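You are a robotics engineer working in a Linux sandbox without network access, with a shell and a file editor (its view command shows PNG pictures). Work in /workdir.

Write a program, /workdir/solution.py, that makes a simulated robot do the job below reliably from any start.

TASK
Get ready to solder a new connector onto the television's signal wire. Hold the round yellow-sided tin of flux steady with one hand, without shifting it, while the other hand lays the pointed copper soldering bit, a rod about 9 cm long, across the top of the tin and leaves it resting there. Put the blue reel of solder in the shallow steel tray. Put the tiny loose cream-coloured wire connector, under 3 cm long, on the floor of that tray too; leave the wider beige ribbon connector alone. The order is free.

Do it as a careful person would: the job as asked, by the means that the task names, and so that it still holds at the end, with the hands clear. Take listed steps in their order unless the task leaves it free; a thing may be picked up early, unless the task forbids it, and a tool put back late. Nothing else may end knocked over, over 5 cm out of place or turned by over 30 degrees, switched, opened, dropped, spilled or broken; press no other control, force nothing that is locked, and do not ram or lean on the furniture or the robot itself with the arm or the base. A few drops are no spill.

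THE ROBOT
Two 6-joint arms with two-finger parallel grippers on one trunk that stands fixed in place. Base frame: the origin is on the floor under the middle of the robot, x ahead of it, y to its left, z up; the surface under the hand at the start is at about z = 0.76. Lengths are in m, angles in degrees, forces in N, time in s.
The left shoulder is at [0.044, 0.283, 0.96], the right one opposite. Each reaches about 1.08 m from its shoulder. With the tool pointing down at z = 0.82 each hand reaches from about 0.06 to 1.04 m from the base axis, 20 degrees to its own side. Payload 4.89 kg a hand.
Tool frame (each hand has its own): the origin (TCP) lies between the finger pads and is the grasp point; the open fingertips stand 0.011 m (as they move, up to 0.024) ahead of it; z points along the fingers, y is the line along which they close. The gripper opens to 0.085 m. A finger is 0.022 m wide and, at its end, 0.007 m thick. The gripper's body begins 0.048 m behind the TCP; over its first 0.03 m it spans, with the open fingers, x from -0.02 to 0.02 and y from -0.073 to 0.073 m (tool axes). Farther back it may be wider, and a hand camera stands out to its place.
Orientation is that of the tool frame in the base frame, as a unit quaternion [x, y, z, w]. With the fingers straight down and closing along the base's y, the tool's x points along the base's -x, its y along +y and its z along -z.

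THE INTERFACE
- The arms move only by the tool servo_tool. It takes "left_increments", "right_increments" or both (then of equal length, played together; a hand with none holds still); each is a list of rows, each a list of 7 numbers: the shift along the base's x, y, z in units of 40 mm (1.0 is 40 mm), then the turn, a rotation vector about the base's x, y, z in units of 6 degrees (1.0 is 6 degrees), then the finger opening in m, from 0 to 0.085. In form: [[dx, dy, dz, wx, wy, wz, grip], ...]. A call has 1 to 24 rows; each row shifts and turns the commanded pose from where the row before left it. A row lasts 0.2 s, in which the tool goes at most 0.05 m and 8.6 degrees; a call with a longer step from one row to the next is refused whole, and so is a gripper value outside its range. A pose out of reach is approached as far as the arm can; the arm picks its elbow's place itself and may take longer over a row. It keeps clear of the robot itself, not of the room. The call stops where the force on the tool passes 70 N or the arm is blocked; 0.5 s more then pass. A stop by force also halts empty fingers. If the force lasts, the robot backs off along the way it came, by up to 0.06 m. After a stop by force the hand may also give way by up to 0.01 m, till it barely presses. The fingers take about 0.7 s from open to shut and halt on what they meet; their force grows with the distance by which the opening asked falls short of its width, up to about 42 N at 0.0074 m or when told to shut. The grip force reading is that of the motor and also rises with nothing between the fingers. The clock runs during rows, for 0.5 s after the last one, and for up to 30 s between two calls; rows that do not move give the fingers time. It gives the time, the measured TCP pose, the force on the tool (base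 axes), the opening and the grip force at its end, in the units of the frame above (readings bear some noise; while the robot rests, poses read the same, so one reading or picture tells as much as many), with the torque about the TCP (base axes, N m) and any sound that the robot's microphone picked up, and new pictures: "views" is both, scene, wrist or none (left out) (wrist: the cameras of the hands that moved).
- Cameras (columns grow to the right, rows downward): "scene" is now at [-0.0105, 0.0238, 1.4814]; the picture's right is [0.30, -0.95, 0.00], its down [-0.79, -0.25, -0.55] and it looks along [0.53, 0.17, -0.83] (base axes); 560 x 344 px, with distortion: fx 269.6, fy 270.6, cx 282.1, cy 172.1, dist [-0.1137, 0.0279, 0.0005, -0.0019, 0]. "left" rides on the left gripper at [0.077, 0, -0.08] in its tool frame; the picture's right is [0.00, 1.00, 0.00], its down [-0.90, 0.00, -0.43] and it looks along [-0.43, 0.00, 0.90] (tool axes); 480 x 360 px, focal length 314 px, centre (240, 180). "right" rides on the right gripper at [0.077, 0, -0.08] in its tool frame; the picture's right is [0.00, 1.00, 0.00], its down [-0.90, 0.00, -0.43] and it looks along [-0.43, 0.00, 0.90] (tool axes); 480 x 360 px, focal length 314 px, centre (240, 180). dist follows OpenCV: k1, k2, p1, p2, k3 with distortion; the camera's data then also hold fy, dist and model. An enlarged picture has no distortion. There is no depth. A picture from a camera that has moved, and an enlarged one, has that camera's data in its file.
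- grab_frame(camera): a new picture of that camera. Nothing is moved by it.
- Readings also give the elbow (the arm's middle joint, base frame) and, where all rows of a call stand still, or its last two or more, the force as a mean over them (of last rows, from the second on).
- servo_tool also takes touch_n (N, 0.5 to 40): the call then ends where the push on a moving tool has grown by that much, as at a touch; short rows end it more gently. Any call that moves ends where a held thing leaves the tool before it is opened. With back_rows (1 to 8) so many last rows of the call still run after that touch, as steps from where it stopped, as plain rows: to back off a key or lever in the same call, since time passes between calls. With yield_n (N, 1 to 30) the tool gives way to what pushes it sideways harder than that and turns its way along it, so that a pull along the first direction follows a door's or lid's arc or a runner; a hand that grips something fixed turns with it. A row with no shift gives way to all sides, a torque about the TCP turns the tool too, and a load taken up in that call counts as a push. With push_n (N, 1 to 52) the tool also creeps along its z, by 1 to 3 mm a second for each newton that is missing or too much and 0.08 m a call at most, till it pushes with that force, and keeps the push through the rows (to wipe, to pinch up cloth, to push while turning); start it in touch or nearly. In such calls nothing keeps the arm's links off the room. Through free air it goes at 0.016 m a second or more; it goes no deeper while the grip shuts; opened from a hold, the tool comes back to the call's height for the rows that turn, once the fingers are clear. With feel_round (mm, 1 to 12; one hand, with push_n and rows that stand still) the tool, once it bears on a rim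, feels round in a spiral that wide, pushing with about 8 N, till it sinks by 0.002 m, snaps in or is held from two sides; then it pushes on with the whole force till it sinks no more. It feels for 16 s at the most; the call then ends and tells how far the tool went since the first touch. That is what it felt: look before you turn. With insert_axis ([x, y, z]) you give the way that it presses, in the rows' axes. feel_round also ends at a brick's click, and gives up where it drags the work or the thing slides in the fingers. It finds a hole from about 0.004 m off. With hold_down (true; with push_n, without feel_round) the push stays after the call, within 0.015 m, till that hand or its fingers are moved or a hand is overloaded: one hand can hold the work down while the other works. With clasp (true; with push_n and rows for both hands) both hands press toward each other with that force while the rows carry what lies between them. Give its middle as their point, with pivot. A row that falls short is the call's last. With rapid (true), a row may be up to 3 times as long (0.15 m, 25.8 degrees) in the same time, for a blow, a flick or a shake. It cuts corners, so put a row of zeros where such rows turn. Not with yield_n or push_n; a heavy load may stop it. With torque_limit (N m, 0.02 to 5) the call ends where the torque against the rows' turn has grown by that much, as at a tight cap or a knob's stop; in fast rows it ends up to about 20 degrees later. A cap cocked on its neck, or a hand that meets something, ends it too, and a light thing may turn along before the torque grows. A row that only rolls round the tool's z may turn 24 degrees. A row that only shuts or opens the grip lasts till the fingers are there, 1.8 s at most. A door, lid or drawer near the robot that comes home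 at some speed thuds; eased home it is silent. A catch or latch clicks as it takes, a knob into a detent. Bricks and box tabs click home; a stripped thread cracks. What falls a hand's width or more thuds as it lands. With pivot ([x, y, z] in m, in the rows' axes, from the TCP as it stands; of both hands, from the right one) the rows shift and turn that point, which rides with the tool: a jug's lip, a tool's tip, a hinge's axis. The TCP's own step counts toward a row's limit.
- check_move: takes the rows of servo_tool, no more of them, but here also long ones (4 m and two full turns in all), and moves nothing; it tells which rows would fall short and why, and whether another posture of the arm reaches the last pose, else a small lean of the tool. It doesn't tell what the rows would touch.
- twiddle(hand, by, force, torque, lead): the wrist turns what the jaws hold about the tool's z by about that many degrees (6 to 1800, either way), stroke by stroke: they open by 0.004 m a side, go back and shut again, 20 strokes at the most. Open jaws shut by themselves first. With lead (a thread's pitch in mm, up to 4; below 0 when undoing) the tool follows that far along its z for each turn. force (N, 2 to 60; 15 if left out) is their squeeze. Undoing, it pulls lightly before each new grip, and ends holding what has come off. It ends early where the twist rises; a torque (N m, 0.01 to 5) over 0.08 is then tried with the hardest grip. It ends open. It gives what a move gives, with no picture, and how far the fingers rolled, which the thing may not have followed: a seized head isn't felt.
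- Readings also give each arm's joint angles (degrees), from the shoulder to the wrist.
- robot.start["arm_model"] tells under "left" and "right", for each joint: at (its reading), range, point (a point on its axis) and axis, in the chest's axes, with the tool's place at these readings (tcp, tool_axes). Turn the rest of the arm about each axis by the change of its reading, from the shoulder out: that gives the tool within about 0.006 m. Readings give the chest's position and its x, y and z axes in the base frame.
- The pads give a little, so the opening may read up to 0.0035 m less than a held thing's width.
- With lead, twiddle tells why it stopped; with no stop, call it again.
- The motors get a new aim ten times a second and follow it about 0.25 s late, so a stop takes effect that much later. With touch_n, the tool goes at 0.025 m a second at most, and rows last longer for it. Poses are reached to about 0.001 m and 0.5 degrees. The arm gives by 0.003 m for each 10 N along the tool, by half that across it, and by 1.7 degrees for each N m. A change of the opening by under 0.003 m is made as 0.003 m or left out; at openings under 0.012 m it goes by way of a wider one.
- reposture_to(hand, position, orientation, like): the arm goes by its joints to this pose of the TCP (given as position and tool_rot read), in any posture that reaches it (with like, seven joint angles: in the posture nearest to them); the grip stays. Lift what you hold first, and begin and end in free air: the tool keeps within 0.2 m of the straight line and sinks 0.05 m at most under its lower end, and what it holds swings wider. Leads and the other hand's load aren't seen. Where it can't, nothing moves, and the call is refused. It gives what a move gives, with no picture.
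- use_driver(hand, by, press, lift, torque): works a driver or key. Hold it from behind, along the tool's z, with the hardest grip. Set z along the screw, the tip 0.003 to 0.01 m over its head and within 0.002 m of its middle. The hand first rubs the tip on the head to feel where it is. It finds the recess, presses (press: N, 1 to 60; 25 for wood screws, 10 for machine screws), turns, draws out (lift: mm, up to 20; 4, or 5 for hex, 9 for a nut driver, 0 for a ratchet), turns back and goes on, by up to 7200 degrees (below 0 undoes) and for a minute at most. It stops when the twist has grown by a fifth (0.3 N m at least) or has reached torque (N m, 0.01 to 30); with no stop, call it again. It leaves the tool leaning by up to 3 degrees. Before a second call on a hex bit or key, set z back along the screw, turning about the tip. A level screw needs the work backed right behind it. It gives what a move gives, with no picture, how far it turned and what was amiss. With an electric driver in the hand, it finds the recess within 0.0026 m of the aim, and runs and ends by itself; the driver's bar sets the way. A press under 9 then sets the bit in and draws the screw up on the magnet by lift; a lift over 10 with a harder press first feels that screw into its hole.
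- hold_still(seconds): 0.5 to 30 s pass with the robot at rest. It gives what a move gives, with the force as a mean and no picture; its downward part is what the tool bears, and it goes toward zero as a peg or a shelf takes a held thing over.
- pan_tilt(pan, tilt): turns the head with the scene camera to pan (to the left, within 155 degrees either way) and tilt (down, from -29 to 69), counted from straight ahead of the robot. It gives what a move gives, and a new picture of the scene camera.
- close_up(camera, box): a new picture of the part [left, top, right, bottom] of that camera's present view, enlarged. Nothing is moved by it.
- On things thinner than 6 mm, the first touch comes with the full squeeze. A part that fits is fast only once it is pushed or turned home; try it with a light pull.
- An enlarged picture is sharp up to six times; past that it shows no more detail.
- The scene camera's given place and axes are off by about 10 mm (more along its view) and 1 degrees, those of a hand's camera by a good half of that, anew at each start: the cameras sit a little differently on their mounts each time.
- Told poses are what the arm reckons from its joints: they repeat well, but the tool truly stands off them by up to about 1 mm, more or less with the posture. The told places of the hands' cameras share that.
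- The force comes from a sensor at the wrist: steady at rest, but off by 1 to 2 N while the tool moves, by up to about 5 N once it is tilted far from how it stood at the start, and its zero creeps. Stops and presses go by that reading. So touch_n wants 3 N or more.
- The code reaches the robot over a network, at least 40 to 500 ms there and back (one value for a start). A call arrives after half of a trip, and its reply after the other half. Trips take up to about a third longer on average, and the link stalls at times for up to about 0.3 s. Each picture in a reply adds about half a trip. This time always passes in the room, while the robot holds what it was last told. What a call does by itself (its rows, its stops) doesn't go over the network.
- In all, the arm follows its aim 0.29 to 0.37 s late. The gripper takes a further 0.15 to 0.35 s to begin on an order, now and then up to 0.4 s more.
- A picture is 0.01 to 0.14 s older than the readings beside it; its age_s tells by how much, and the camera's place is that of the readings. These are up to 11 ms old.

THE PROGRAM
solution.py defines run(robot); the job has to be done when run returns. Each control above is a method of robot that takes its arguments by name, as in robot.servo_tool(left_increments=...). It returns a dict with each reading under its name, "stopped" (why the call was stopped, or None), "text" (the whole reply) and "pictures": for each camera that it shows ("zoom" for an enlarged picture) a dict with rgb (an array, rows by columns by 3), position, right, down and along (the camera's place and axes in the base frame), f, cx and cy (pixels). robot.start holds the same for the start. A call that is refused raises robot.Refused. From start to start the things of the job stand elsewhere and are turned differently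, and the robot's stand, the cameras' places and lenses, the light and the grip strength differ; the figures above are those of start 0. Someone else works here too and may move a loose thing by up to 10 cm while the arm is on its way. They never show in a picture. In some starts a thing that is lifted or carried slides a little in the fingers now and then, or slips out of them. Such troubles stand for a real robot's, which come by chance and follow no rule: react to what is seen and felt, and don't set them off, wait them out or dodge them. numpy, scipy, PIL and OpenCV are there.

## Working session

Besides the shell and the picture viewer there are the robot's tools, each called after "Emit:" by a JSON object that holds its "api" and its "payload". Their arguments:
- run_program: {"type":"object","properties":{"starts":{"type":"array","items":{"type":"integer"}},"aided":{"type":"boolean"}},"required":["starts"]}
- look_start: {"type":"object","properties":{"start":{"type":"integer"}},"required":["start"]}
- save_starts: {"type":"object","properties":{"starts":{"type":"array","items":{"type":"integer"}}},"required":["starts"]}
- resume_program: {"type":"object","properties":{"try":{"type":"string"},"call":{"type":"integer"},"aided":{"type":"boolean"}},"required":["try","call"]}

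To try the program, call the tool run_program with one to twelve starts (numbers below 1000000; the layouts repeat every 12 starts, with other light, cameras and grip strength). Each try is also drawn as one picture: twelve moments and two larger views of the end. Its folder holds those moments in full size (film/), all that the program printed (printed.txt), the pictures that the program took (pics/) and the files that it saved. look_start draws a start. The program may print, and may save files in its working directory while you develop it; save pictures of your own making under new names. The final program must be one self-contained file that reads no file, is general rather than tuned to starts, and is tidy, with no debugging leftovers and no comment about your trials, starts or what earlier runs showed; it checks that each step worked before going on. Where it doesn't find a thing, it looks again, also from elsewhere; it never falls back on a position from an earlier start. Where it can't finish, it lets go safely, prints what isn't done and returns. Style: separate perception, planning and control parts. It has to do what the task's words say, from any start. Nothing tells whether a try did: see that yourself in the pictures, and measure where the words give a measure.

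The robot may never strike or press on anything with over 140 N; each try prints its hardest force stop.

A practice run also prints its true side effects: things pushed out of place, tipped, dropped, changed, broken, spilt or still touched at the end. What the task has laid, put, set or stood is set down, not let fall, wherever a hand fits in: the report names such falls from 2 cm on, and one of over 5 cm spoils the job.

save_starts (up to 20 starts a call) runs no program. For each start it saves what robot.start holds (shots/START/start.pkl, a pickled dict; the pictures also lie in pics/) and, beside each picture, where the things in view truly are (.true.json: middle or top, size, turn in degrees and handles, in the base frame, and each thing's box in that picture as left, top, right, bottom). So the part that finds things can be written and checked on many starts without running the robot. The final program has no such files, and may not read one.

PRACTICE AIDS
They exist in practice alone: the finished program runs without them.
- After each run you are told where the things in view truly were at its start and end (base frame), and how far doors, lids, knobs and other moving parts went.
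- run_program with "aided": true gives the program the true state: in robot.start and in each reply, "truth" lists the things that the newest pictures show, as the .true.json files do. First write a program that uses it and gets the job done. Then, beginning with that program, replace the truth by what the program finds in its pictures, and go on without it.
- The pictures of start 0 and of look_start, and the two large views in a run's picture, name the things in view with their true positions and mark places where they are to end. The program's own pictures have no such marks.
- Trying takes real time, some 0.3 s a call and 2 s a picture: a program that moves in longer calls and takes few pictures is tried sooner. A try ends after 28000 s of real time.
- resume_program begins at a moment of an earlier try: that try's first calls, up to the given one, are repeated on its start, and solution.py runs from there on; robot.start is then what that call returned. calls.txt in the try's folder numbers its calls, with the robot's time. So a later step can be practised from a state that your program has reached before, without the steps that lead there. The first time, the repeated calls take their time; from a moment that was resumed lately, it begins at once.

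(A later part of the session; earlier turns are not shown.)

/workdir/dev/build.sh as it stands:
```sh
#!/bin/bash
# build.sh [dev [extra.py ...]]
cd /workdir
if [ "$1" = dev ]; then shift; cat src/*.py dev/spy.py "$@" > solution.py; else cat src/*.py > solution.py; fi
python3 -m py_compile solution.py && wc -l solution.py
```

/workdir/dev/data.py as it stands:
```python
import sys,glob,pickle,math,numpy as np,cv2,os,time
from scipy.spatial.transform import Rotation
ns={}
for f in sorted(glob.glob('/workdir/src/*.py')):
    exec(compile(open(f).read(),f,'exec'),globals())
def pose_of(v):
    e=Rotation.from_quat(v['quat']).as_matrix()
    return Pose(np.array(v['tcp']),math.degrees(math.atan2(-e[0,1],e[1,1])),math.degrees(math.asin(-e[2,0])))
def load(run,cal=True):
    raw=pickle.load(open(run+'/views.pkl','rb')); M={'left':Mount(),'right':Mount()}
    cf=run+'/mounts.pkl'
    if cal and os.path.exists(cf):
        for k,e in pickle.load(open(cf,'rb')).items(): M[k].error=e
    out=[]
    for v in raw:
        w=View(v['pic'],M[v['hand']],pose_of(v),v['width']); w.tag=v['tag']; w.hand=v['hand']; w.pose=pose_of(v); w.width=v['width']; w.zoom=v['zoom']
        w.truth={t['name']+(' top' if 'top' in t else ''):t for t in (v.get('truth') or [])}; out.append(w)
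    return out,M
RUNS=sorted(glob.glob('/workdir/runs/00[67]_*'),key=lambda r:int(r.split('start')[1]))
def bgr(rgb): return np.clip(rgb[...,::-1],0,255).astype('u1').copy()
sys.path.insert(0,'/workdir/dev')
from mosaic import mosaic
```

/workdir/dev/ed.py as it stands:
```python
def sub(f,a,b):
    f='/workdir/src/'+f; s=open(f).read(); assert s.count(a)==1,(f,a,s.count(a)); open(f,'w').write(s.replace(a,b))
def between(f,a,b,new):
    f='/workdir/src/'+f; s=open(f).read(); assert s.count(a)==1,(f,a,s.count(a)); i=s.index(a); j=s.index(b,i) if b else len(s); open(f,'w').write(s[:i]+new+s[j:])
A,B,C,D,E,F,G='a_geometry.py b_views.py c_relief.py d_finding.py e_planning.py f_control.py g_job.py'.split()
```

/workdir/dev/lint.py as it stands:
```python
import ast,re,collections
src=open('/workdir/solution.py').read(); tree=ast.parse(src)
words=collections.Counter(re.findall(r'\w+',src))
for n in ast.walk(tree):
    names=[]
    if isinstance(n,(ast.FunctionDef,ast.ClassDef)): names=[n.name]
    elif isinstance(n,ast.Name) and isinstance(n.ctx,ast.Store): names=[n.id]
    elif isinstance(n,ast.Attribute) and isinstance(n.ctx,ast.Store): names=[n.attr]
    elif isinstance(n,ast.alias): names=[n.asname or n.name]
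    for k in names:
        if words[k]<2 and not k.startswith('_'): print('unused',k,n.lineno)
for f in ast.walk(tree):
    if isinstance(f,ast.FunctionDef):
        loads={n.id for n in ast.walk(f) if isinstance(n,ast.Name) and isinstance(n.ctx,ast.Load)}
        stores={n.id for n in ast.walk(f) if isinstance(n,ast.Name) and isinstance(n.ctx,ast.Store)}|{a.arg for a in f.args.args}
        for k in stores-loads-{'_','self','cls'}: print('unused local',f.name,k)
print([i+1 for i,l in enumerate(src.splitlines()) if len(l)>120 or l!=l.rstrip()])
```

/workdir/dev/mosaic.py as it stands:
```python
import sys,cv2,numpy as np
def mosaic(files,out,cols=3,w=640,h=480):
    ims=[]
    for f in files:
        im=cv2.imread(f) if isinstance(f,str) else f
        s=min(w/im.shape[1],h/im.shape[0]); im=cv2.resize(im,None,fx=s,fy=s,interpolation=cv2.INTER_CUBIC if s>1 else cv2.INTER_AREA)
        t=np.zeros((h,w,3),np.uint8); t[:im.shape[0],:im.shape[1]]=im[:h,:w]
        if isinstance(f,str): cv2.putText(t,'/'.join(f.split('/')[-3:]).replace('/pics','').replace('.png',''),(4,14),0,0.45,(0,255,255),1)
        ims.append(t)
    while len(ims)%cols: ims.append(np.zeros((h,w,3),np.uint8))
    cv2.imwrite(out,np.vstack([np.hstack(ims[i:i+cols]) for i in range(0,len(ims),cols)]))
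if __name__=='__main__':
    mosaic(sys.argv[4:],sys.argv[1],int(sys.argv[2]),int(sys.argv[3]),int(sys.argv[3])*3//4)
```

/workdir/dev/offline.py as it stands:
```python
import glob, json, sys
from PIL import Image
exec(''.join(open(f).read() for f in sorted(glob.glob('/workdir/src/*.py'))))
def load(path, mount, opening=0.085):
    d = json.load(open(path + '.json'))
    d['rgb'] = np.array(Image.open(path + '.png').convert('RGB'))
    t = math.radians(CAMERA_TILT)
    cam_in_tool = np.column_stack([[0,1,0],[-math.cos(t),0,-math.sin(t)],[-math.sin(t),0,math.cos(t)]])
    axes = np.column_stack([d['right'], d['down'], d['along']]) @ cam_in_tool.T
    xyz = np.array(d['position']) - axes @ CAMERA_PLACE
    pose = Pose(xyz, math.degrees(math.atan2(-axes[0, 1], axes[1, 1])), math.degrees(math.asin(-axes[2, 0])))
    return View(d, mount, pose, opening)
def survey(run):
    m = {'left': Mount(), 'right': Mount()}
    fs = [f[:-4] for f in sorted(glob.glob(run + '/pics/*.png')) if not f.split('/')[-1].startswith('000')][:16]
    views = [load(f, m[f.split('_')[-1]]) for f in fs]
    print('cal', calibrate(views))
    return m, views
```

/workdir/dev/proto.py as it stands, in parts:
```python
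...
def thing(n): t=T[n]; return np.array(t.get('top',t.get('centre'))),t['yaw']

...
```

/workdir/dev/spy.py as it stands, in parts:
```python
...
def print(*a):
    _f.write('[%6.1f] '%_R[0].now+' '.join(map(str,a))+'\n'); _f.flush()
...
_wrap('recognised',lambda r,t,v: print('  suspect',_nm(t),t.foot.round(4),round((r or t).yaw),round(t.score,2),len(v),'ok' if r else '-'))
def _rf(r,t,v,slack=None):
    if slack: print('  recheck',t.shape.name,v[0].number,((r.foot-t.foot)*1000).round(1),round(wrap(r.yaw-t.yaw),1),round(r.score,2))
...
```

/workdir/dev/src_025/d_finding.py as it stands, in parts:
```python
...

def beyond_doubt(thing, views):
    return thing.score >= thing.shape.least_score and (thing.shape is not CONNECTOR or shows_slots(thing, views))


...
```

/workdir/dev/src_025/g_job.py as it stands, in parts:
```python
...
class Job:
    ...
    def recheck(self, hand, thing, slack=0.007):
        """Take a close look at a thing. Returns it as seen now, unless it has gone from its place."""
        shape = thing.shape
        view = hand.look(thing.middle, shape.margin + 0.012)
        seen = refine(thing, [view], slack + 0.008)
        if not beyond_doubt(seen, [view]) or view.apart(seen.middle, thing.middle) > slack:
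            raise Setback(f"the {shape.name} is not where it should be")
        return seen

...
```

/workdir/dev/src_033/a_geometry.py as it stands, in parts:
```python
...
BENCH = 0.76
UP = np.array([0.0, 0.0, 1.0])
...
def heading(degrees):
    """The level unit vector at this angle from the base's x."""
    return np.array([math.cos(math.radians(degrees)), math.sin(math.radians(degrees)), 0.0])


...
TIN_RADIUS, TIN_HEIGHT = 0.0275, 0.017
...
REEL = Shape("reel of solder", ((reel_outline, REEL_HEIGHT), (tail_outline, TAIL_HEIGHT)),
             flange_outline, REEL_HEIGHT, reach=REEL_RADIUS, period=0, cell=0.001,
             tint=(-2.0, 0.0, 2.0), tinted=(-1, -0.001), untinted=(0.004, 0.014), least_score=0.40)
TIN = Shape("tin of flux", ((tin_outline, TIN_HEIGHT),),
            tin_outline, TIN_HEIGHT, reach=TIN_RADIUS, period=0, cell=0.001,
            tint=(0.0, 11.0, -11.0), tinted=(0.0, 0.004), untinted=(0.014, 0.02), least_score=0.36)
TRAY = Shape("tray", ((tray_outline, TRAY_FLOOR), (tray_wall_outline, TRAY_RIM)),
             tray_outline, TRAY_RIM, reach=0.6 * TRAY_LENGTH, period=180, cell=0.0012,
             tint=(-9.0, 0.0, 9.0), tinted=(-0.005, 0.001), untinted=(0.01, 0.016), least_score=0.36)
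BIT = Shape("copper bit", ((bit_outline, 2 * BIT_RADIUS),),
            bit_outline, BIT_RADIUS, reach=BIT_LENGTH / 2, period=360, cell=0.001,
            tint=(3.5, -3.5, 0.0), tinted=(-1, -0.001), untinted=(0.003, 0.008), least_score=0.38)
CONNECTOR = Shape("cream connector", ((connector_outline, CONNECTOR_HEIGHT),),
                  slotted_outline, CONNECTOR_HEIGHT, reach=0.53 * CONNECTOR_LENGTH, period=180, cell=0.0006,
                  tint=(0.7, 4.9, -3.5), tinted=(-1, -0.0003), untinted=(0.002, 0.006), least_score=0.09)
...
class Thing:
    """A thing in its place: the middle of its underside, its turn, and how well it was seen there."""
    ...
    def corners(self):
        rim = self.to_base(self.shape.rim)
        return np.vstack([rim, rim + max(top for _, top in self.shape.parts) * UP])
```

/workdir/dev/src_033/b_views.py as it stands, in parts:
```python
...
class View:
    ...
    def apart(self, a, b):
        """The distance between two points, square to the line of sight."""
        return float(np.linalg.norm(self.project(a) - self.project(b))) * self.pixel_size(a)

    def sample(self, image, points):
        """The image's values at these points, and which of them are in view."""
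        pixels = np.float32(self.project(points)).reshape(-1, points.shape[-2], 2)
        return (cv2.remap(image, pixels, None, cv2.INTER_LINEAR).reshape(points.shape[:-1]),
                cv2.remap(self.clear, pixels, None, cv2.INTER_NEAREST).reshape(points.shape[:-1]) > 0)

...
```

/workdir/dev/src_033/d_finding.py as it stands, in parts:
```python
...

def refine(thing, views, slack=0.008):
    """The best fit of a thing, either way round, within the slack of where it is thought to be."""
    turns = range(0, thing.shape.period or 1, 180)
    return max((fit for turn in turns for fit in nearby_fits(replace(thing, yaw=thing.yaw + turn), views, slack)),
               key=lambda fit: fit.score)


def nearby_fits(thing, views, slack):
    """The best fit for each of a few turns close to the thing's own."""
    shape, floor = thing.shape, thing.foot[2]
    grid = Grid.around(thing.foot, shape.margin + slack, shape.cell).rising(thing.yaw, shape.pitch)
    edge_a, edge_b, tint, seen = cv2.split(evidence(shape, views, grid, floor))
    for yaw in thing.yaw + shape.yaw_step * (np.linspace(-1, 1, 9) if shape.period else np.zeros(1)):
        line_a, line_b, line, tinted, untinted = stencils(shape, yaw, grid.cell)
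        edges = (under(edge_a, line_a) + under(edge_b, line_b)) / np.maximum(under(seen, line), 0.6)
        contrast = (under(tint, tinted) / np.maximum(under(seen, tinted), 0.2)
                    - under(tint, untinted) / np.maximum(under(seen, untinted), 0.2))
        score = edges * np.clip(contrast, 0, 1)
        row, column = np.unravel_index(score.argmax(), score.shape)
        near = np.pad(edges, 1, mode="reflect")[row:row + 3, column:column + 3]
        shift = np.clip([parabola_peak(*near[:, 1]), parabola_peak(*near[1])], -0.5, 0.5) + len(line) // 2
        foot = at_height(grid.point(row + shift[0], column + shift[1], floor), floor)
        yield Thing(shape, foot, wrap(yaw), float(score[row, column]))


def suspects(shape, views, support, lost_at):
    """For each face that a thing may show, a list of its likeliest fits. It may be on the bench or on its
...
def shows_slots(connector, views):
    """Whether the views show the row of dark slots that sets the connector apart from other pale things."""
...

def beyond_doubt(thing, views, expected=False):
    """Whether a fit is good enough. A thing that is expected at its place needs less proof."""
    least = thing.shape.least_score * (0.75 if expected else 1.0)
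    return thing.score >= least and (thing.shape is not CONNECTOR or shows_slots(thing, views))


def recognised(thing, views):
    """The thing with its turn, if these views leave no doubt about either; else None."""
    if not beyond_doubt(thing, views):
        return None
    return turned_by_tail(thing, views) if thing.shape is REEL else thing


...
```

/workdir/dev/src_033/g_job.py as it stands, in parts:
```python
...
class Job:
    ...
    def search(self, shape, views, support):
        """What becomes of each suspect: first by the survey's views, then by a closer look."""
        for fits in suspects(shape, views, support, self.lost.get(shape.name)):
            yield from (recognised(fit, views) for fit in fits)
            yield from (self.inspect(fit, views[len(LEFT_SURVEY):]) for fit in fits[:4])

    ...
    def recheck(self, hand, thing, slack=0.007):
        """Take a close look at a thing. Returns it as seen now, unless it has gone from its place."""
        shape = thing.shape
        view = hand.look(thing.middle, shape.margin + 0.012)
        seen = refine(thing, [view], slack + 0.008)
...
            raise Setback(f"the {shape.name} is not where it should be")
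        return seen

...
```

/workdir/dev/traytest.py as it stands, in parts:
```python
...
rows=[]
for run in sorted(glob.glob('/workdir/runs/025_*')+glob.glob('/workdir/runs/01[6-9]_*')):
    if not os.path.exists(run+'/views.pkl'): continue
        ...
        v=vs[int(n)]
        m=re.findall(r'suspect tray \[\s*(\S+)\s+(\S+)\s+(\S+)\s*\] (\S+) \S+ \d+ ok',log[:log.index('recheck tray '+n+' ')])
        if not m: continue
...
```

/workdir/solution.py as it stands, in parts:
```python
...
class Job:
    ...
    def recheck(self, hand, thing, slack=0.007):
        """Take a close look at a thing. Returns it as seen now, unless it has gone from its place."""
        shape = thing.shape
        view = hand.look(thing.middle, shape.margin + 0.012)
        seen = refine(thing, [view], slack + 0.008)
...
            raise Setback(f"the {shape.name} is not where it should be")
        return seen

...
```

```bash
cd /workdir && for f in $(grep -l "not where it should be" runs/0*/log.txt); do echo $f; grep -E "not where|suspect (tray|reel|tin|copper|cream).* ok" $f | cut -c1-110 | grep -E "not where|tray|reel"; done 2>/dev/null | head -90
```

```text
runs/013_start13/log.txt
[ 247.8] Setback: the copper bit is not where it should be.
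[ 351.9] Setback: the copper bit is not where it should be.
[ 453.1] Setback: the copper bit is not where it should be.
[ 557.9] Setback: the copper bit is not where it should be.
[ 663.1] Setback: the copper bit is not where it should be.
runs/013_start14/log.txt
[ 214.1] Setback: the copper bit is not where it should be.
[ 304.0] Setback: the copper bit is not where it should be.
[ 465.9] Setback: the copper bit is not where it should be.
[ 566.7] Setback: the copper bit is not where it should be.
[ 666.1] Setback: the copper bit is not where it should be.
runs/014_start13/log.txt
[  72.0] Setback: the reel of solder is not where it should be.
runs/014_start15/log.txt
[  74.8] Setback: the tray is not where it should be.
runs/015_start18/log.txt
[ 117.9] Setback: the copper bit is not where it should be.
[ 200.2] Setback: the copper bit is not where it should be.
[ 311.7] Setback: the copper bit is not where it should be.
[ 401.5] Setback: the copper bit is not where it should be.
[ 484.4] Setback: the copper bit is not where it should be.
[ 572.0] Setback: the copper bit is not where it should be.
runs/017_start0/log.txt
[ 389.6] Setback: the copper bit is not where it should be.
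[ 467.7] Setback: the copper bit is not where it should be.
[ 545.8] Setback: the copper bit is not where it should be.
[ 622.1] Setback: the copper bit is not where it should be.
[ 700.1] Setback: the copper bit is not where it should be.
runs/017_start4/log.txt
[ 622.8] Setback: the copper bit is not where it should be.
runs/017_start5/log.txt
[ 510.4] Setback: the copper bit is not where it should be.
[ 705.0] Setback: the copper bit is not where it should be.
runs/019_start36/log.txt
[  35.3]   suspect tray [ 0.8596 -0.1711  0.76  ] 85 0.67 13 ok
[  35.3]   suspect reel of solder [0.7037 0.0335 0.76  ] 171 0.71 13 ok
[ 120.9]   suspect tray [ 0.8594 -0.1713  0.76  ] 85 0.68 13 ok
[ 138.0]   suspect reel of solder [ 0.7479 -0.0679  0.76  ] 161 0.72 3 ok
[ 176.4] Setback: the tray is not where it should be.
[ 222.8]   suspect tray [ 0.9167 -0.2099  0.76  ] 65 0.72 13 ok
[ 222.8]   suspect reel of solder [ 0.745  -0.0678  0.76  ] 176 0.69 13 ok
[ 308.1]   suspect tray [ 0.9166 -0.2098  0.76  ] 65 0.72 13 ok
[ 329.0]   suspect reel of solder [ 0.7477 -0.0673  0.76  ] 162 0.7 3 ok
[ 446.4]   suspect tray [ 0.9166 -0.2099  0.76  ] 65 0.69 13 ok
[ 446.4]   suspect reel of solder [ 0.9201 -0.2235  0.763 ] 81 0.68 13 ok
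runs/021_start15/log.txt
[  37.7]   suspect tray [ 0.8569 -0.172   0.76  ] 85 0.61 15 ok
[  37.7]   suspect reel of solder [0.703  0.0142 0.76  ] 91 0.66 15 ok
[  70.9] Setback: the reel of solder is not where it should be.
[ 114.4]   suspect tray [ 0.8568 -0.172   0.76  ] 85 0.62 15 ok
[ 114.4]   suspect reel of solder [ 0.7421 -0.0271  0.76  ] 94 0.67 15 ok
[ 258.5]   suspect tray [ 0.8568 -0.1721  0.76  ] 85 0.59 15 ok
[ 258.5]   suspect reel of solder [ 0.8559 -0.1852  0.763 ] 89 0.67 15 ok
runs/024_start1/log.txt
[  37.7]   suspect tray [ 0.8604 -0.1202  0.76  ] 85 0.65 16 ok
[  37.7]   suspect reel of solder [0.7064 0.078  0.76  ] -101 0.69 16 ok
[  70.9] Setback: the reel of solder is not where it should be.
[ 113.1]   suspect tray [ 0.8602 -0.1204  0.76  ] 86 0.63 16 ok
[ 113.1]   suspect reel of solder [0.7422 0.009  0.76  ] -90 0.67 16 ok
[ 201.5]   suspect tray [ 0.8603 -0.1205  0.76  ] 86 0.65 16 ok
[ 305.2]   suspect tray [ 0.8604 -0.1203  0.76  ] 85 0.64 16 ok
[ 408.1]   suspect tray [ 0.8602 -0.1205  0.76  ] 86 0.64 16 ok
[ 511.3]   suspect tray [ 0.8604 -0.1204  0.76  ] 85 0.65 16 ok
runs/025_start49/log.txt
[  46.0]   suspect tray [ 0.8582 -0.1217  0.76  ] 85 0.63 16 ok
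[  46.0]   suspect reel of solder [0.7065 0.0764 0.76  ] -101 0.69 16 ok
[  80.2] Setback: the reel of solder is not where it should be.
[ 132.8]   suspect tray [ 0.8582 -0.1218  0.76  ] 85 0.62 16 ok
[ 132.8]   suspect reel of solder [0.7422 0.1294 0.76  ] -98 0.7 16 ok
runs/025_start51/log.txt
[  37.6]   suspect tray [ 0.8607 -0.1704  0.76  ] 85 0.67 16 ok
[  37.6]   suspect reel of solder [0.7033 0.0157 0.76  ] 91 0.67 16 ok
[  70.6] Setback: the reel of solder is not where it should be.
[ 112.9]   suspect tray [ 0.8608 -0.1702  0.76  ] 85 0.65 16 ok
[ 112.9]   suspect reel of solder [ 0.7192 -0.0341  0.76  ] 88 0.68 16 ok
```

```bash
cd /workdir && python3 - <<'EOF'
exec(open('dev/ed.py').read())
sub(D,'''def beyond_doubt(thing, views, expected=False):
    """Whether a fit is good enough. A thing that is expected at its place needs less proof."""
    least = thing.shape.least_score * (0.75 if expected else 1.0)
    return thing.score >= least and (thing.shape is not CONNECTOR or shows_slots(thing, views))
''','''def beyond_doubt(thing, views):
    return thing.score >= thing.shape.least_score and (thing.shape is not CONNECTOR or shows_slots(thing, views))
''')
sub(G,"if not beyond_doubt(seen, [view], expected=True) or","if not beyond_doubt(seen, [view]) or")
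sub(D,'''def refine(thing, views, slack=0.008):
    """The best fit of a thing, either way round, within the slack of where it is thought to be."""
    turns = range(0, thing.shape.period or 1, 180)
    return max((fit for turn in turns for fit in nearby_fits(replace(thing, yaw=thing.yaw + turn), views, slack)),
               key=lambda fit: fit.score)


def nearby_fits(thing, views, slack):
''','''def refine(thing, views, slack=0.008, trust=0.0):
    """The best fit of a thing, either way round, within the slack of where it is thought to be.
    Its outline counts by `trust` even where a gleam hides its tint."""
    ways = [replace(thing, yaw=thing.yaw + turn) for turn in range(0, thing.shape.period or 1, 180)]
    return max((fit for way in ways for fit in nearby_fits(way, views, slack, trust)), key=lambda fit: fit.score)


def nearby_fits(thing, views, slack, trust):
''')
sub(D,"score = edges * np.clip(contrast, 0, 1)\n        row","score = edges * np.clip(contrast, trust, 1)\n        row")
EOF
cat > /tmp/t.py <<'EOF'
exec(open('/workdir/dev/offline.py').read())
run='/workdir/runs/033_start62'
m,views=survey(run)
tray=next(filter(None,(recognised(f,views) for fits in suspects(TRAY,views,None,None) for f in fits)))
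v=load(run+'/pics/053_zoom',m['right'],0.04)
for tr in (0,.6,.7,.8,.9,1):
    s=refine(tray,[v],0.015,tr); print(tr,s.score,v.apart(s.middle,tray.middle))
EOF
python3 /tmp/t.py; grep -E "recheck copper|suspect (tin|copper).*ok" runs/025_start42/log.txt
cat > /tmp/t2.py <<'EOF'
exec(open('/workdir/dev/data.py').read())
vs,M=load('/workdir/runs/025_start42')
bit=Thing(BIT,np.array([0.559,0.039,BENCH+TIN_HEIGHT]),-90.)
for tr in (0,.6,.7,.8,.9,1):
    s=refine(bit,[vs[-2]],0.02,tr); print(tr,s.score,s.foot)
EOF
python3 /tmp/t2.py
```

```text
cal 1213
0 0.31755271553993225 0.014252684230167961
0.6 0.31755271553993225 0.014252684230167961
0.7 0.3701241910457611 0.0013937760323287946
0.8 0.4229991137981415 0.0013937760323287946
0.9 0.4758739769458771 0.0013937760323287946
1 0.5287488698959351 0.0013937760323287946
[  41.9]   suspect tin of flux [0.559  0.0392 0.76  ] 0 0.53 16 ok
[  41.9]   suspect copper bit [0.4607 0.1189 0.76  ] -90 0.68 16 ok
[ 137.2]   recheck copper bit 26 [0.1 0.9 0. ] 0.0 0.73
[ 139.0]   recheck copper bit 27 [0.1 2.1 0. ] -0.9 0.72
[ 179.4]   recheck copper bit 30 [0.9 1.5 0. ] -1.8 0.38
0 0.3835013508796692 [0.559935 0.0405   0.777   ]
0.6 0.3835013508796692 [0.559935 0.0405   0.777   ]
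0.7 0.3835013508796692 [0.559935 0.0405   0.777   ]
0.8 0.38806265592575073 [0.55993504 0.04130642 0.777     ]
0.9 0.4365704655647278 [0.55993504 0.04130642 0.777     ]
1 0.4850783050060272 [0.55993504 0.04130642 0.777     ]
```

```bash
cd /workdir && cat > dev/absent.py <<'EOF'
exec(open('/workdir/dev/data.py').read())
import re
rng=np.random.default_rng(0)
res={s.name:[] for s in (REEL,TIN,BIT,TRAY)}
for run in sorted(glob.glob('/workdir/runs/025_*')):
    log=open(run+'/log.txt').read()
    vs,M=load(run)
    for shape in (REEL,TIN,BIT,TRAY):
        m=re.search(r'suspect '+shape.name+r' \[\s*(\S+)\s+(\S+)\s+(\S+)\s*\] (\S+) \S+ \d+ ok',log)
        t=Thing(shape,np.array([float(m.group(i)) for i in (1,2,3)]),float(m.group(4)))
        n=0
        for _ in range(400):
            h=replace(t,foot=t.foot+rng.uniform(0.045,0.10)*heading(rng.uniform(0,360)),yaw=t.yaw+rng.uniform(-15,15)*(rng.random()<0.5))
            v=vs[rng.integers(16)]
            if not v.sample(v.clear,h.corners())[1].all(): continue
            row=[]
            for tr in (0,0.9):
                s=refine(h,[v],0.015,tr); row.append(s.score*(v.apart(s.middle,h.middle)<0.007))
            res[shape.name].append(row); n+=1
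            if n==25: break
np.set_printoptions(precision=2,suppress=True,linewidth=160)
for s in (REEL,TIN,BIT,TRAY):
    r=np.array(res[s.name]); print(s.name,s.least_score,len(r),np.sort(r[:,0])[-8:],np.sort(r[:,1])[-8:])
EOF
time python3 dev/absent.py
```

```text
reel of solder 0.4 300 [0.02 0.02 0.03 0.03 0.04 0.04 0.05 0.06] [0.13 0.13 0.14 0.14 0.15 0.23 0.23 0.27]
tin of flux 0.36 300 [0.03 0.04 0.04 0.05 0.08 0.08 0.11 0.11] [0.16 0.16 0.16 0.17 0.18 0.18 0.19 0.22]
copper bit 0.38 300 [0.   0.   0.   0.   0.   0.   0.06 0.22] [0.23 0.24 0.29 0.3  0.3  0.33 0.33 0.42]
tray 0.36 300 [0.07 0.07 0.07 0.08 0.08 0.11 0.18 0.19] [0.12 0.14 0.16 0.16 0.17 0.17 0.2  0.28]
real	4m6.602s
user	4m0.015s
sys	0m0.745s
```

```bash
cd /workdir && cat > dev/present.py <<'EOF'
exec(open('/workdir/dev/data.py').read())
import re
S={s.name:s for s in (REEL,TIN,BIT,TRAY,CONNECTOR)}
res={k:[] for k in S}
for run in sorted(glob.glob('/workdir/runs/025_*')+glob.glob('/workdir/runs/019_*')):
    vs,M=load(run); things={}; put=None; seen_set=False
    for l in open(run+'/log.txt'):
        m=re.search(r'suspect (.*?) \[\s*(\S+)\s+(\S+)\s+(\S+)\s*\] (\S+) \S+ \d+ ok',l)
        if m and m.group(1) in S: things[m.group(1)]=Thing(S[m.group(1)],np.array([float(m.group(i)) for i in (2,3,4)]),float(m.group(5)))
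        m=re.search(r' at \[\s*(\S+)\s+(\S+)\s+(\S+)\s*\] (\S+)',l)
        if m: put=(np.array([float(m.group(i)) for i in (1,2,3)]),float(m.group(4)))
        if 'lay costs' in l: put=(things[TIN.name].foot+TIN_HEIGHT*UP,-90.)
        if 'set down' in l: seen_set=True
        if 'Setback' in l: seen_set=False
        m=re.search(r'recheck (.*?) (\d+) \[.*\] \S+ (\S+)$',l.strip())
        if m:
            t=things[m.group(1)]; slack=0.015
            if seen_set and t.shape not in (TRAY,TIN): t=Thing(t.shape,*put); seen_set=False; slack=0.02
            v=vs[int(m.group(2))]
            a,b=refine(t,[v],slack,0),refine(t,[v],slack,0.9)
            d=np.linalg.norm(a.foot-b.foot)*1000
            res[t.shape.name].append((a.score,b.score,d))
            if d>1 or a.score<0.4: print(run[-11:],m.group(1),m.group(2),m.group(3),'%.2f %.2f %.1f'%(a.score,b.score,d),beyond_doubt(b,[v]),round(v.apart(b.middle,t.middle)*1000,1))
np.set_printoptions(precision=2,suppress=True,linewidth=160)
for k,r in res.items():
    r=np.array(r); print(k,len(r),np.sort(r[:,0])[:6],np.sort(r[:,1])[:6],np.sort(r[:,2])[-6:])
EOF
time python3 dev/present.py
```

```text
019_start36 tray 33 0.12 0.12 0.13 36.7 False 19.5
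019_start36 cream connector 95 0.58 0.30 0.30 0.0 False 0.8
019_start36 cream connector 96 0.55 0.23 0.27 0.0 False 0.6
019_start36 cream connector 98 0.46 0.19 0.19 0.0 False 3.2
019_start38 tray 15 0.45 0.45 0.47 2.4 True 2.2
019_start39 copper bit 27 0.44 0.44 0.50 1.4 True 2.4
025_start42 copper bit 30 0.38 0.38 0.44 0.6 True 2.0
025_start44 cream connector 70 0.68 0.33 0.33 0.0 False 0.9
025_start45 tin of flux 47 0.58 0.58 0.59 1.4 True 1.3
025_start49 reel of solder 17 0.0 0.00 0.11 11.8 False 12.9
025_start51 reel of solder 17 0.02 0.02 0.10 27.9 False 7.1
reel of solder 84 [0.   0.02 0.68 0.68 0.69 0.69] [0.1  0.11 0.68 0.68 0.69 0.69] [ 0.    0.    0.    0.   11.76 27.88]
tin of flux 72 [0.43 0.44 0.45 0.45 0.45 0.45] [0.43 0.44 0.45 0.45 0.45 0.45] [0.   0.   0.   0.   0.   1.41]
copper bit 72 [0.38 0.43 0.44 0.5  0.5  0.57] [0.44 0.46 0.5  0.5  0.5  0.57] [0.   0.   0.   0.42 0.64 1.44]
tray 97 [0.12 0.45 0.5  0.51 0.51 0.51] [0.13 0.47 0.5  0.51 0.51 0.51] [ 0.    0.    0.    0.    2.37 36.69]
cream connector 76 [0.19 0.23 0.3  0.33 0.42 0.45] [0.19 0.27 0.3  0.33 0.42 0.45] [0.   0.   0.   0.   0.   0.02]
real	1m30.989s
user	1m28.187s
sys	0m1.460s
```

```bash
cd /workdir && python3 - <<'EOF'
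exec(open('dev/ed.py').read())
sub(G,"seen = refine(thing, [view], slack + 0.008)","seen = refine(thing, [view], slack + 0.008, trust=0.9)")
sub(D,"Its outline counts by `trust` even where a gleam hides its tint.","Its outline counts by `trust` at least, even where its tint does not stand out.")
s=open('dev/spy.py').read().replace("def _rf(r,t,v,slack=None):","def _rf(r,t,v,slack=None,trust=0):"); open('dev/spy.py','w').write(s)
EOF
dev/build.sh && python3 dev/lint.py; diff dev/solution_033.py solution.py; cp solution.py dev/solution_034.py; rm -rf dev/src_034; cp -r src dev/src_034
```

```text
1329 solution.py
[]
589,593c589,593
< def refine(thing, views, slack=0.008):
<     """The best fit of a thing, either way round, within the slack of where it is thought to be."""
<     turns = range(0, thing.shape.period or 1, 180)
<     return max((fit for turn in turns for fit in nearby_fits(replace(thing, yaw=thing.yaw + turn), views, slack)),
<                key=lambda fit: fit.score)
---
> def refine(thing, views, slack=0.008, trust=0.0):
>     """The best fit of a thing, either way round, within the slack of where it is thought to be.
>     Its outline counts by `trust` at least, even where its tint does not stand out."""
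>     ways = [replace(thing, yaw=thing.yaw + turn) for turn in range(0, thing.shape.period or 1, 180)]
>     return max((fit for way in ways for fit in nearby_fits(way, views, slack, trust)), key=lambda fit: fit.score)
596c596
< def nearby_fits(thing, views, slack):
---
> def nearby_fits(thing, views, slack, trust):
606c606
<         score = edges * np.clip(contrast, 0, 1)
---
>         score = edges * np.clip(contrast, trust, 1)
674,677c674,675
< def beyond_doubt(thing, views, expected=False):
<     """Whether a fit is good enough. A thing that is expected at its place needs less proof."""
<     least = thing.shape.least_score * (0.75 if expected else 1.0)
<     return thing.score >= least and (thing.shape is not CONNECTOR or shows_slots(thing, views))
---
> def beyond_doubt(thing, views):
>     return thing.score >= thing.shape.least_score and (thing.shape is not CONNECTOR or shows_slots(thing, views))
1148,1149c1146,1147
<         seen = refine(thing, [view], slack + 0.008)
<         if not beyond_doubt(seen, [view], expected=True) or view.apart(seen.middle, thing.middle) > slack:
---
>         seen = refine(thing, [view], slack + 0.008, trust=0.9)
>         if not beyond_doubt(seen, [view]) or view.apart(seen.middle, thing.middle) > slack:
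```

Emit:
{"api": "run_program", "payload": {"starts": [66,67,68,69,70,71,72,73,74,75,76,77], "aided": false}}

```text
start 66: the program ran to its end; ended at 1111 s after 576 calls; force stops 0; side effects: none; picture: runs/034_start66/film.png
truly, at the start (base frame, m): flux tin middle [0.559, 0.038, 0.77], turned 67.0 degrees; copper soldering bit middle [0.46, 0.118, 0.765], turned -90.0 degrees; solder reel middle [0.72, -0.012, 0.773], turned -96.0 degrees; parts tray top [0.86, -0.22, 0.763], turned -95.0 degrees; anode lead middle [0.683, 0.27, 0.897]; yoke harness middle [0.652, 0.317, 0.867]; neck board harness middle [0.566, 0.292, 0.874]; opened television middle [0.644, 0.358, 0.926], turned -57.0 degrees; TV main board middle [0.647, 0.244, 0.807], turned -57.0 degrees; tester switch middle [0.687, -0.185, 0.795], turned to -10.0 degrees (shut -10.0, open 10.0); heat sink middle [0.566, -0.326, 0.775], turned -40.0 degrees; AV line tester middle [0.7, -0.22, 0.777], turned -86.0 degrees; disc capacitor middle [0.562, -0.234, 0.762], turned -70.0 degrees; disc capacitor middle [0.545, -0.223, 0.762], turned -150.0 degrees; black jumper wire middle [0.542, -0.228, 0.761]; screw middle [0.535, -0.277, 0.762], turned -140.0 degrees
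truly, at the end (base frame, m): flux tin middle [0.558, 0.038, 0.77], turned 67.0 degrees; copper soldering bit middle [0.558, 0.039, 0.782], turned -91.0 degrees; solder reel middle [0.862, -0.223, 0.777], turned -89.0 degrees; parts tray top [0.861, -0.22, 0.763], turned -95.0 degrees; cream wire connector middle [0.828, -0.222, 0.768], turned -96.0 degrees; neck board harness middle [0.567, 0.293, 0.874]; red slider middle [0.496, -0.245, 0.774], slid to -0.0 (shut 0.0, open 0.012); disc capacitor middle [0.562, -0.234, 0.762], turned -70.0 degrees; disc capacitor middle [0.545, -0.223, 0.762], turned -150.0 degrees; screw middle [0.556, -0.195, 0.762], turned 100.0 degrees; black jumper wire middle [0.542, -0.228, 0.761]; disc capacitor middle [0.529, -0.229, 0.762], turned 157.0 degrees; disc capacitor middle [0.528, -0.215, 0.762], turned 180.0 degrees; tester switch middle [0.687, -0.185, 0.795], turned to -10.0 degrees (shut -10.0, open 10.0); screw middle [0.52, -0.203, 0.762], turned 131.0 degrees; screw middle [0.589, -0.176, 0.762], turned 130.0 degrees
truly, parts that move: tester switch turns from -10 (shut) to 10 (open) degrees: -10 at the start, -10 to -10 on the way, -10 at the end; red slider slides from 0 (shut) to 12 (open) mm: -0 at the start, -0 to -0 on the way, -0 at the end; black test button slides from 0 (shut) to 1 (open) mm: -0 at the start, -0 to -0 on the way, -0 at the end; sprung battery contact slides from 0 (shut) to 4 (open) mm: -0 at the start, -0 to -0 on the way, -0 at the end; bench drawer slides from 0 (shut) to 330 (open) mm: 216 at the start, 216 to 216 on the way, 216 at the end; remote battery spring slides from 0 (shut) to 4 (open) mm: 1.3 at the start, 1.3 to 1.3 on the way, 1.3 at the end
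Setback: the held thing slipped out of the fingers.
Setback: the held thing slipped out of the fingers.
Setback: the cream connector was not found.
Setback: the fingers met something on their way down to the cream connector.
Setback: the cream connector was not found.
Setback: the held thing slipped out of the fingers.
Setback: the held thing slipped out of the fingers.
Done.

start 67: the program ran to its end; ended at 200 s after 98 calls; force stops 0; side effects: none; picture: runs/034_start67/film.png
truly, at the start (base frame, m): flux tin middle [0.53, 0.11, 0.77], turned 53.0 degrees; copper soldering bit middle [0.51, 0.218, 0.765], turned -90.0 degrees; solder reel middle [0.757, 0.076, 0.773], turned 2.0 degrees; parts tray top [0.91, -0.12, 0.763], turned -95.0 degrees; anode lead middle [0.733, 0.37, 0.897]; neck board harness middle [0.616, 0.392, 0.874]; yoke harness middle [0.702, 0.417, 0.867]; orange iron plug middle [0.466, -0.26, 0.808], turned -30.0 degrees; near socket switch middle [0.481, -0.234, 0.798], turned to -10.0 degrees (shut -10.0, open 10.0); middle socket switch middle [0.517, -0.255, 0.798], turned to -10.0 degrees (shut -10.0, open 10.0); black plug adapter middle [0.499, -0.286, 0.812], turned -30.0 degrees; red slider middle [0.546, -0.145, 0.774], slid to -0.0 (shut 0.0, open 0.012); far socket switch middle [0.555, -0.277, 0.798], turned to -10.0 degrees (shut -10.0, open 10.0); soldering iron middle [0.55, -0.229, 0.773], turned -33.0 degrees; silver capacitor middle [0.511, -0.171, 0.767], turned -60.0 degrees; slide switch middle [0.548, -0.146, 0.765], turned -4.0 degrees
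truly, at the end (base frame, m): flux tin middle [0.531, 0.11, 0.769], turned 53.0 degrees; copper soldering bit middle [0.531, 0.108, 0.782], turned -90.0 degrees; solder reel middle [0.908, -0.123, 0.777], turned -95.0 degrees; parts tray top [0.91, -0.12, 0.763], turned -95.0 degrees; cream wire connector middle [0.896, -0.148, 0.767], turned -110.0 degrees; black plug adapter middle [0.499, -0.286, 0.812], turned -30.0 degrees; orange iron plug middle [0.466, -0.26, 0.808], turned -30.0 degrees; middle socket switch middle [0.517, -0.255, 0.798], turned to -10.0 degrees (shut -10.0, open 10.0); far socket switch middle [0.555, -0.277, 0.798], turned to -10.0 degrees (shut -10.0, open 10.0); near socket switch middle [0.481, -0.234, 0.798], turned to -10.0 degrees (shut -10.0, open 10.0); soldering iron middle [0.55, -0.229, 0.773], turned -33.0 degrees; extension board middle [0.507, -0.272, 0.778], turned -30.0 degrees; heat sink middle [0.616, -0.226, 0.775], turned -40.0 degrees; red slider middle [0.546, -0.145, 0.774], slid to -0.0 (shut 0.0, open 0.012); screw middle [0.554, -0.177, 0.762], turned 150.0 degrees; silver capacitor middle [0.511, -0.171, 0.767], turned -60.0 degrees
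truly, parts that move: near socket switch turns from -10 (shut) to 10 (open) degrees: -10 at the start, -10 to -10 on the way, -10 at the end; middle socket switch turns from -10 (shut) to 10 (open) degrees: -10 at the start, -10 to -10 on the way, -10 at the end; red slider slides from 0 (shut) to 12 (open) mm: -0 at the start, -0 to -0 on the way, -0 at the end; far socket switch turns from -10 (shut) to 10 (open) degrees: -10 at the start, -10 to -10 on the way, -10 at the end; tester switch turns from -10 (shut) to 10 (open) degrees: -10 at the start, -10 to -10 on the way, -10 at the end; black test button slides from 0 (shut) to 1 (open) mm: -0 at the start, -0 to -0 on the way, -0 at the end; sprung battery contact slides from 0 (shut) to 4 (open) mm: -0 at the start, -0 to -0 on the way, -0 at the end; bench drawer slides from 0 (shut) to 330 (open) mm: 216 at the start, 216 to 216 on the way, 216 at the end
Done.

start 68: the program ran to its end; ended at 312 s after 155 calls; force stops 0; side effects: none; picture: runs/034_start68/film.png
truly, at the start (base frame, m): flux tin middle [0.529, 0.061, 0.77], turned -86.0 degrees; copper soldering bit middle [0.51, 0.168, 0.765], turned -90.0 degrees; solder reel middle [0.711, 0.029, 0.773], turned -130.0 degrees; parts tray top [0.91, -0.17, 0.763], turned -95.0 degrees; cream wire connector middle [0.607, 0.111, 0.763], turned -106.0 degrees; neck board harness middle [0.616, 0.342, 0.874]; red slider middle [0.546, -0.195, 0.774], slid to -0.0 (shut 0.0, open 0.012); screw middle [0.57, -0.153, 0.762], turned 131.0 degrees; disc capacitor middle [0.578, -0.166, 0.762], turned 180.0 degrees; slide switch middle [0.548, -0.196, 0.765], turned -4.0 degrees; disc capacitor middle [0.579, -0.179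, 0.762], turned 157.0 degrees; disc capacitor middle [0.595, -0.173, 0.762], turned -150.0 degrees; disc capacitor middle [0.556, -0.152, 0.762], turned -20.0 degrees; black jumper wire middle [0.592, -0.178, 0.761]; screw middle [0.606, -0.145, 0.762], turned 100.0 degrees; anode lead middle [0.733, 0.32, 0.897]
truly, at the end (base frame, m): flux tin middle [0.53, 0.06, 0.769], turned -85.0 degrees; copper soldering bit middle [0.53, 0.057, 0.782], turned -89.0 degrees; solder reel middle [0.908, -0.175, 0.777], turned -78.0 degrees; parts tray top [0.91, -0.17, 0.763], turned -95.0 degrees; cream wire connector middle [0.897, -0.2, 0.767], turned -95.0 degrees; black plug adapter middle [0.499, -0.336, 0.812], turned -30.0 degrees; middle socket switch middle [0.517, -0.305, 0.798], turned to -10.0 degrees (shut -10.0, open 10.0); orange iron plug middle [0.466, -0.31, 0.808], turned -30.0 degrees; near socket switch middle [0.481, -0.284, 0.798], turned to -10.0 degrees (shut -10.0, open 10.0); far socket switch middle [0.555, -0.327, 0.798], turned to -10.0 degrees (shut -10.0, open 10.0); red slider middle [0.546, -0.195, 0.774], slid to -0.0 (shut 0.0, open 0.012); soldering iron middle [0.55, -0.279, 0.773], turned -33.0 degrees; slide switch middle [0.548, -0.196, 0.765], turned -4.0 degrees; silver capacitor middle [0.511, -0.221, 0.767], turned -60.0 degrees; screw middle [0.554, -0.227, 0.762], turned 150.0 degrees; heat sink middle [0.616, -0.276, 0.775], turned -40.0 degrees
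truly, parts that move: red slider slides from 0 (shut) to 12 (open) mm: -0 at the start, -0 to -0 on the way, -0 at the end; middle socket switch turns from -10 (shut) to 10 (open) degrees: -10 at the start, -10 to -10 on the way, -10 at the end; near socket switch turns from -10 (shut) to 10 (open) degrees: -10 at the start, -10 to -10 on the way, -10 at the end; far socket switch turns from -10 (shut) to 10 (open) degrees: -10 at the start, -10 to -10 on the way, -10 at the end; number 3 key slides from 0 (shut) to 1 (open) mm: -0 at the start, -0 to -0 on the way, -0 at the end; tester switch turns from -10 (shut) to 10 (open) degrees: -10 at the start, -10 to -10 on the way, -10 at the end; black test button slides from 0 (shut) to 1 (open) mm: -0 at the start, -0 to -0 on the way, -0 at the end; sprung battery contact slides from 0 (shut) to 4 (open) mm: -0 at the start, -0 to -0 on the way, -0 at the end
Setback: the held thing slipped out of the fingers.
Done.

start 69: the program ran to its end; ended at 498 s after 240 calls; force stops 0; side effects: none; picture: runs/034_start69/film.png
truly, at the start (base frame, m): flux tin middle [0.49, 0.062, 0.769], turned 160.0 degrees; copper soldering bit middle [0.46, 0.168, 0.765], turned -90.0 degrees; solder reel middle [0.671, 0.032, 0.773], turned -138.0 degrees; parts tray top [0.86, -0.17, 0.763], turned -95.0 degrees; cream wire connector middle [0.582, -0.016, 0.763], turned -97.0 degrees; anode lead middle [0.683, 0.32, 0.897]; yoke harness middle [0.652, 0.367, 0.867]; neck board harness middle [0.566, 0.342, 0.874]; TV main board middle [0.647, 0.294, 0.807], turned -57.0 degrees; opened television middle [0.644, 0.408, 0.926], turned -57.0 degrees; ribbon connector middle [0.591, 0.179, 0.769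], turned -13.0 degrees; pink high-voltage wire middle [0.597, 0.16, 0.766]; iron rest middle [0.73, -0.285, 0.782], turned -2.0 degrees; AV line tester middle [0.7, -0.17, 0.777], turned -86.0 degrees; tester switch middle [0.687, -0.135, 0.795], turned to -10.0 degrees (shut -10.0, open 10.0); dusting brush middle [0.76, 0.134, 0.766], turned -20.0 degrees
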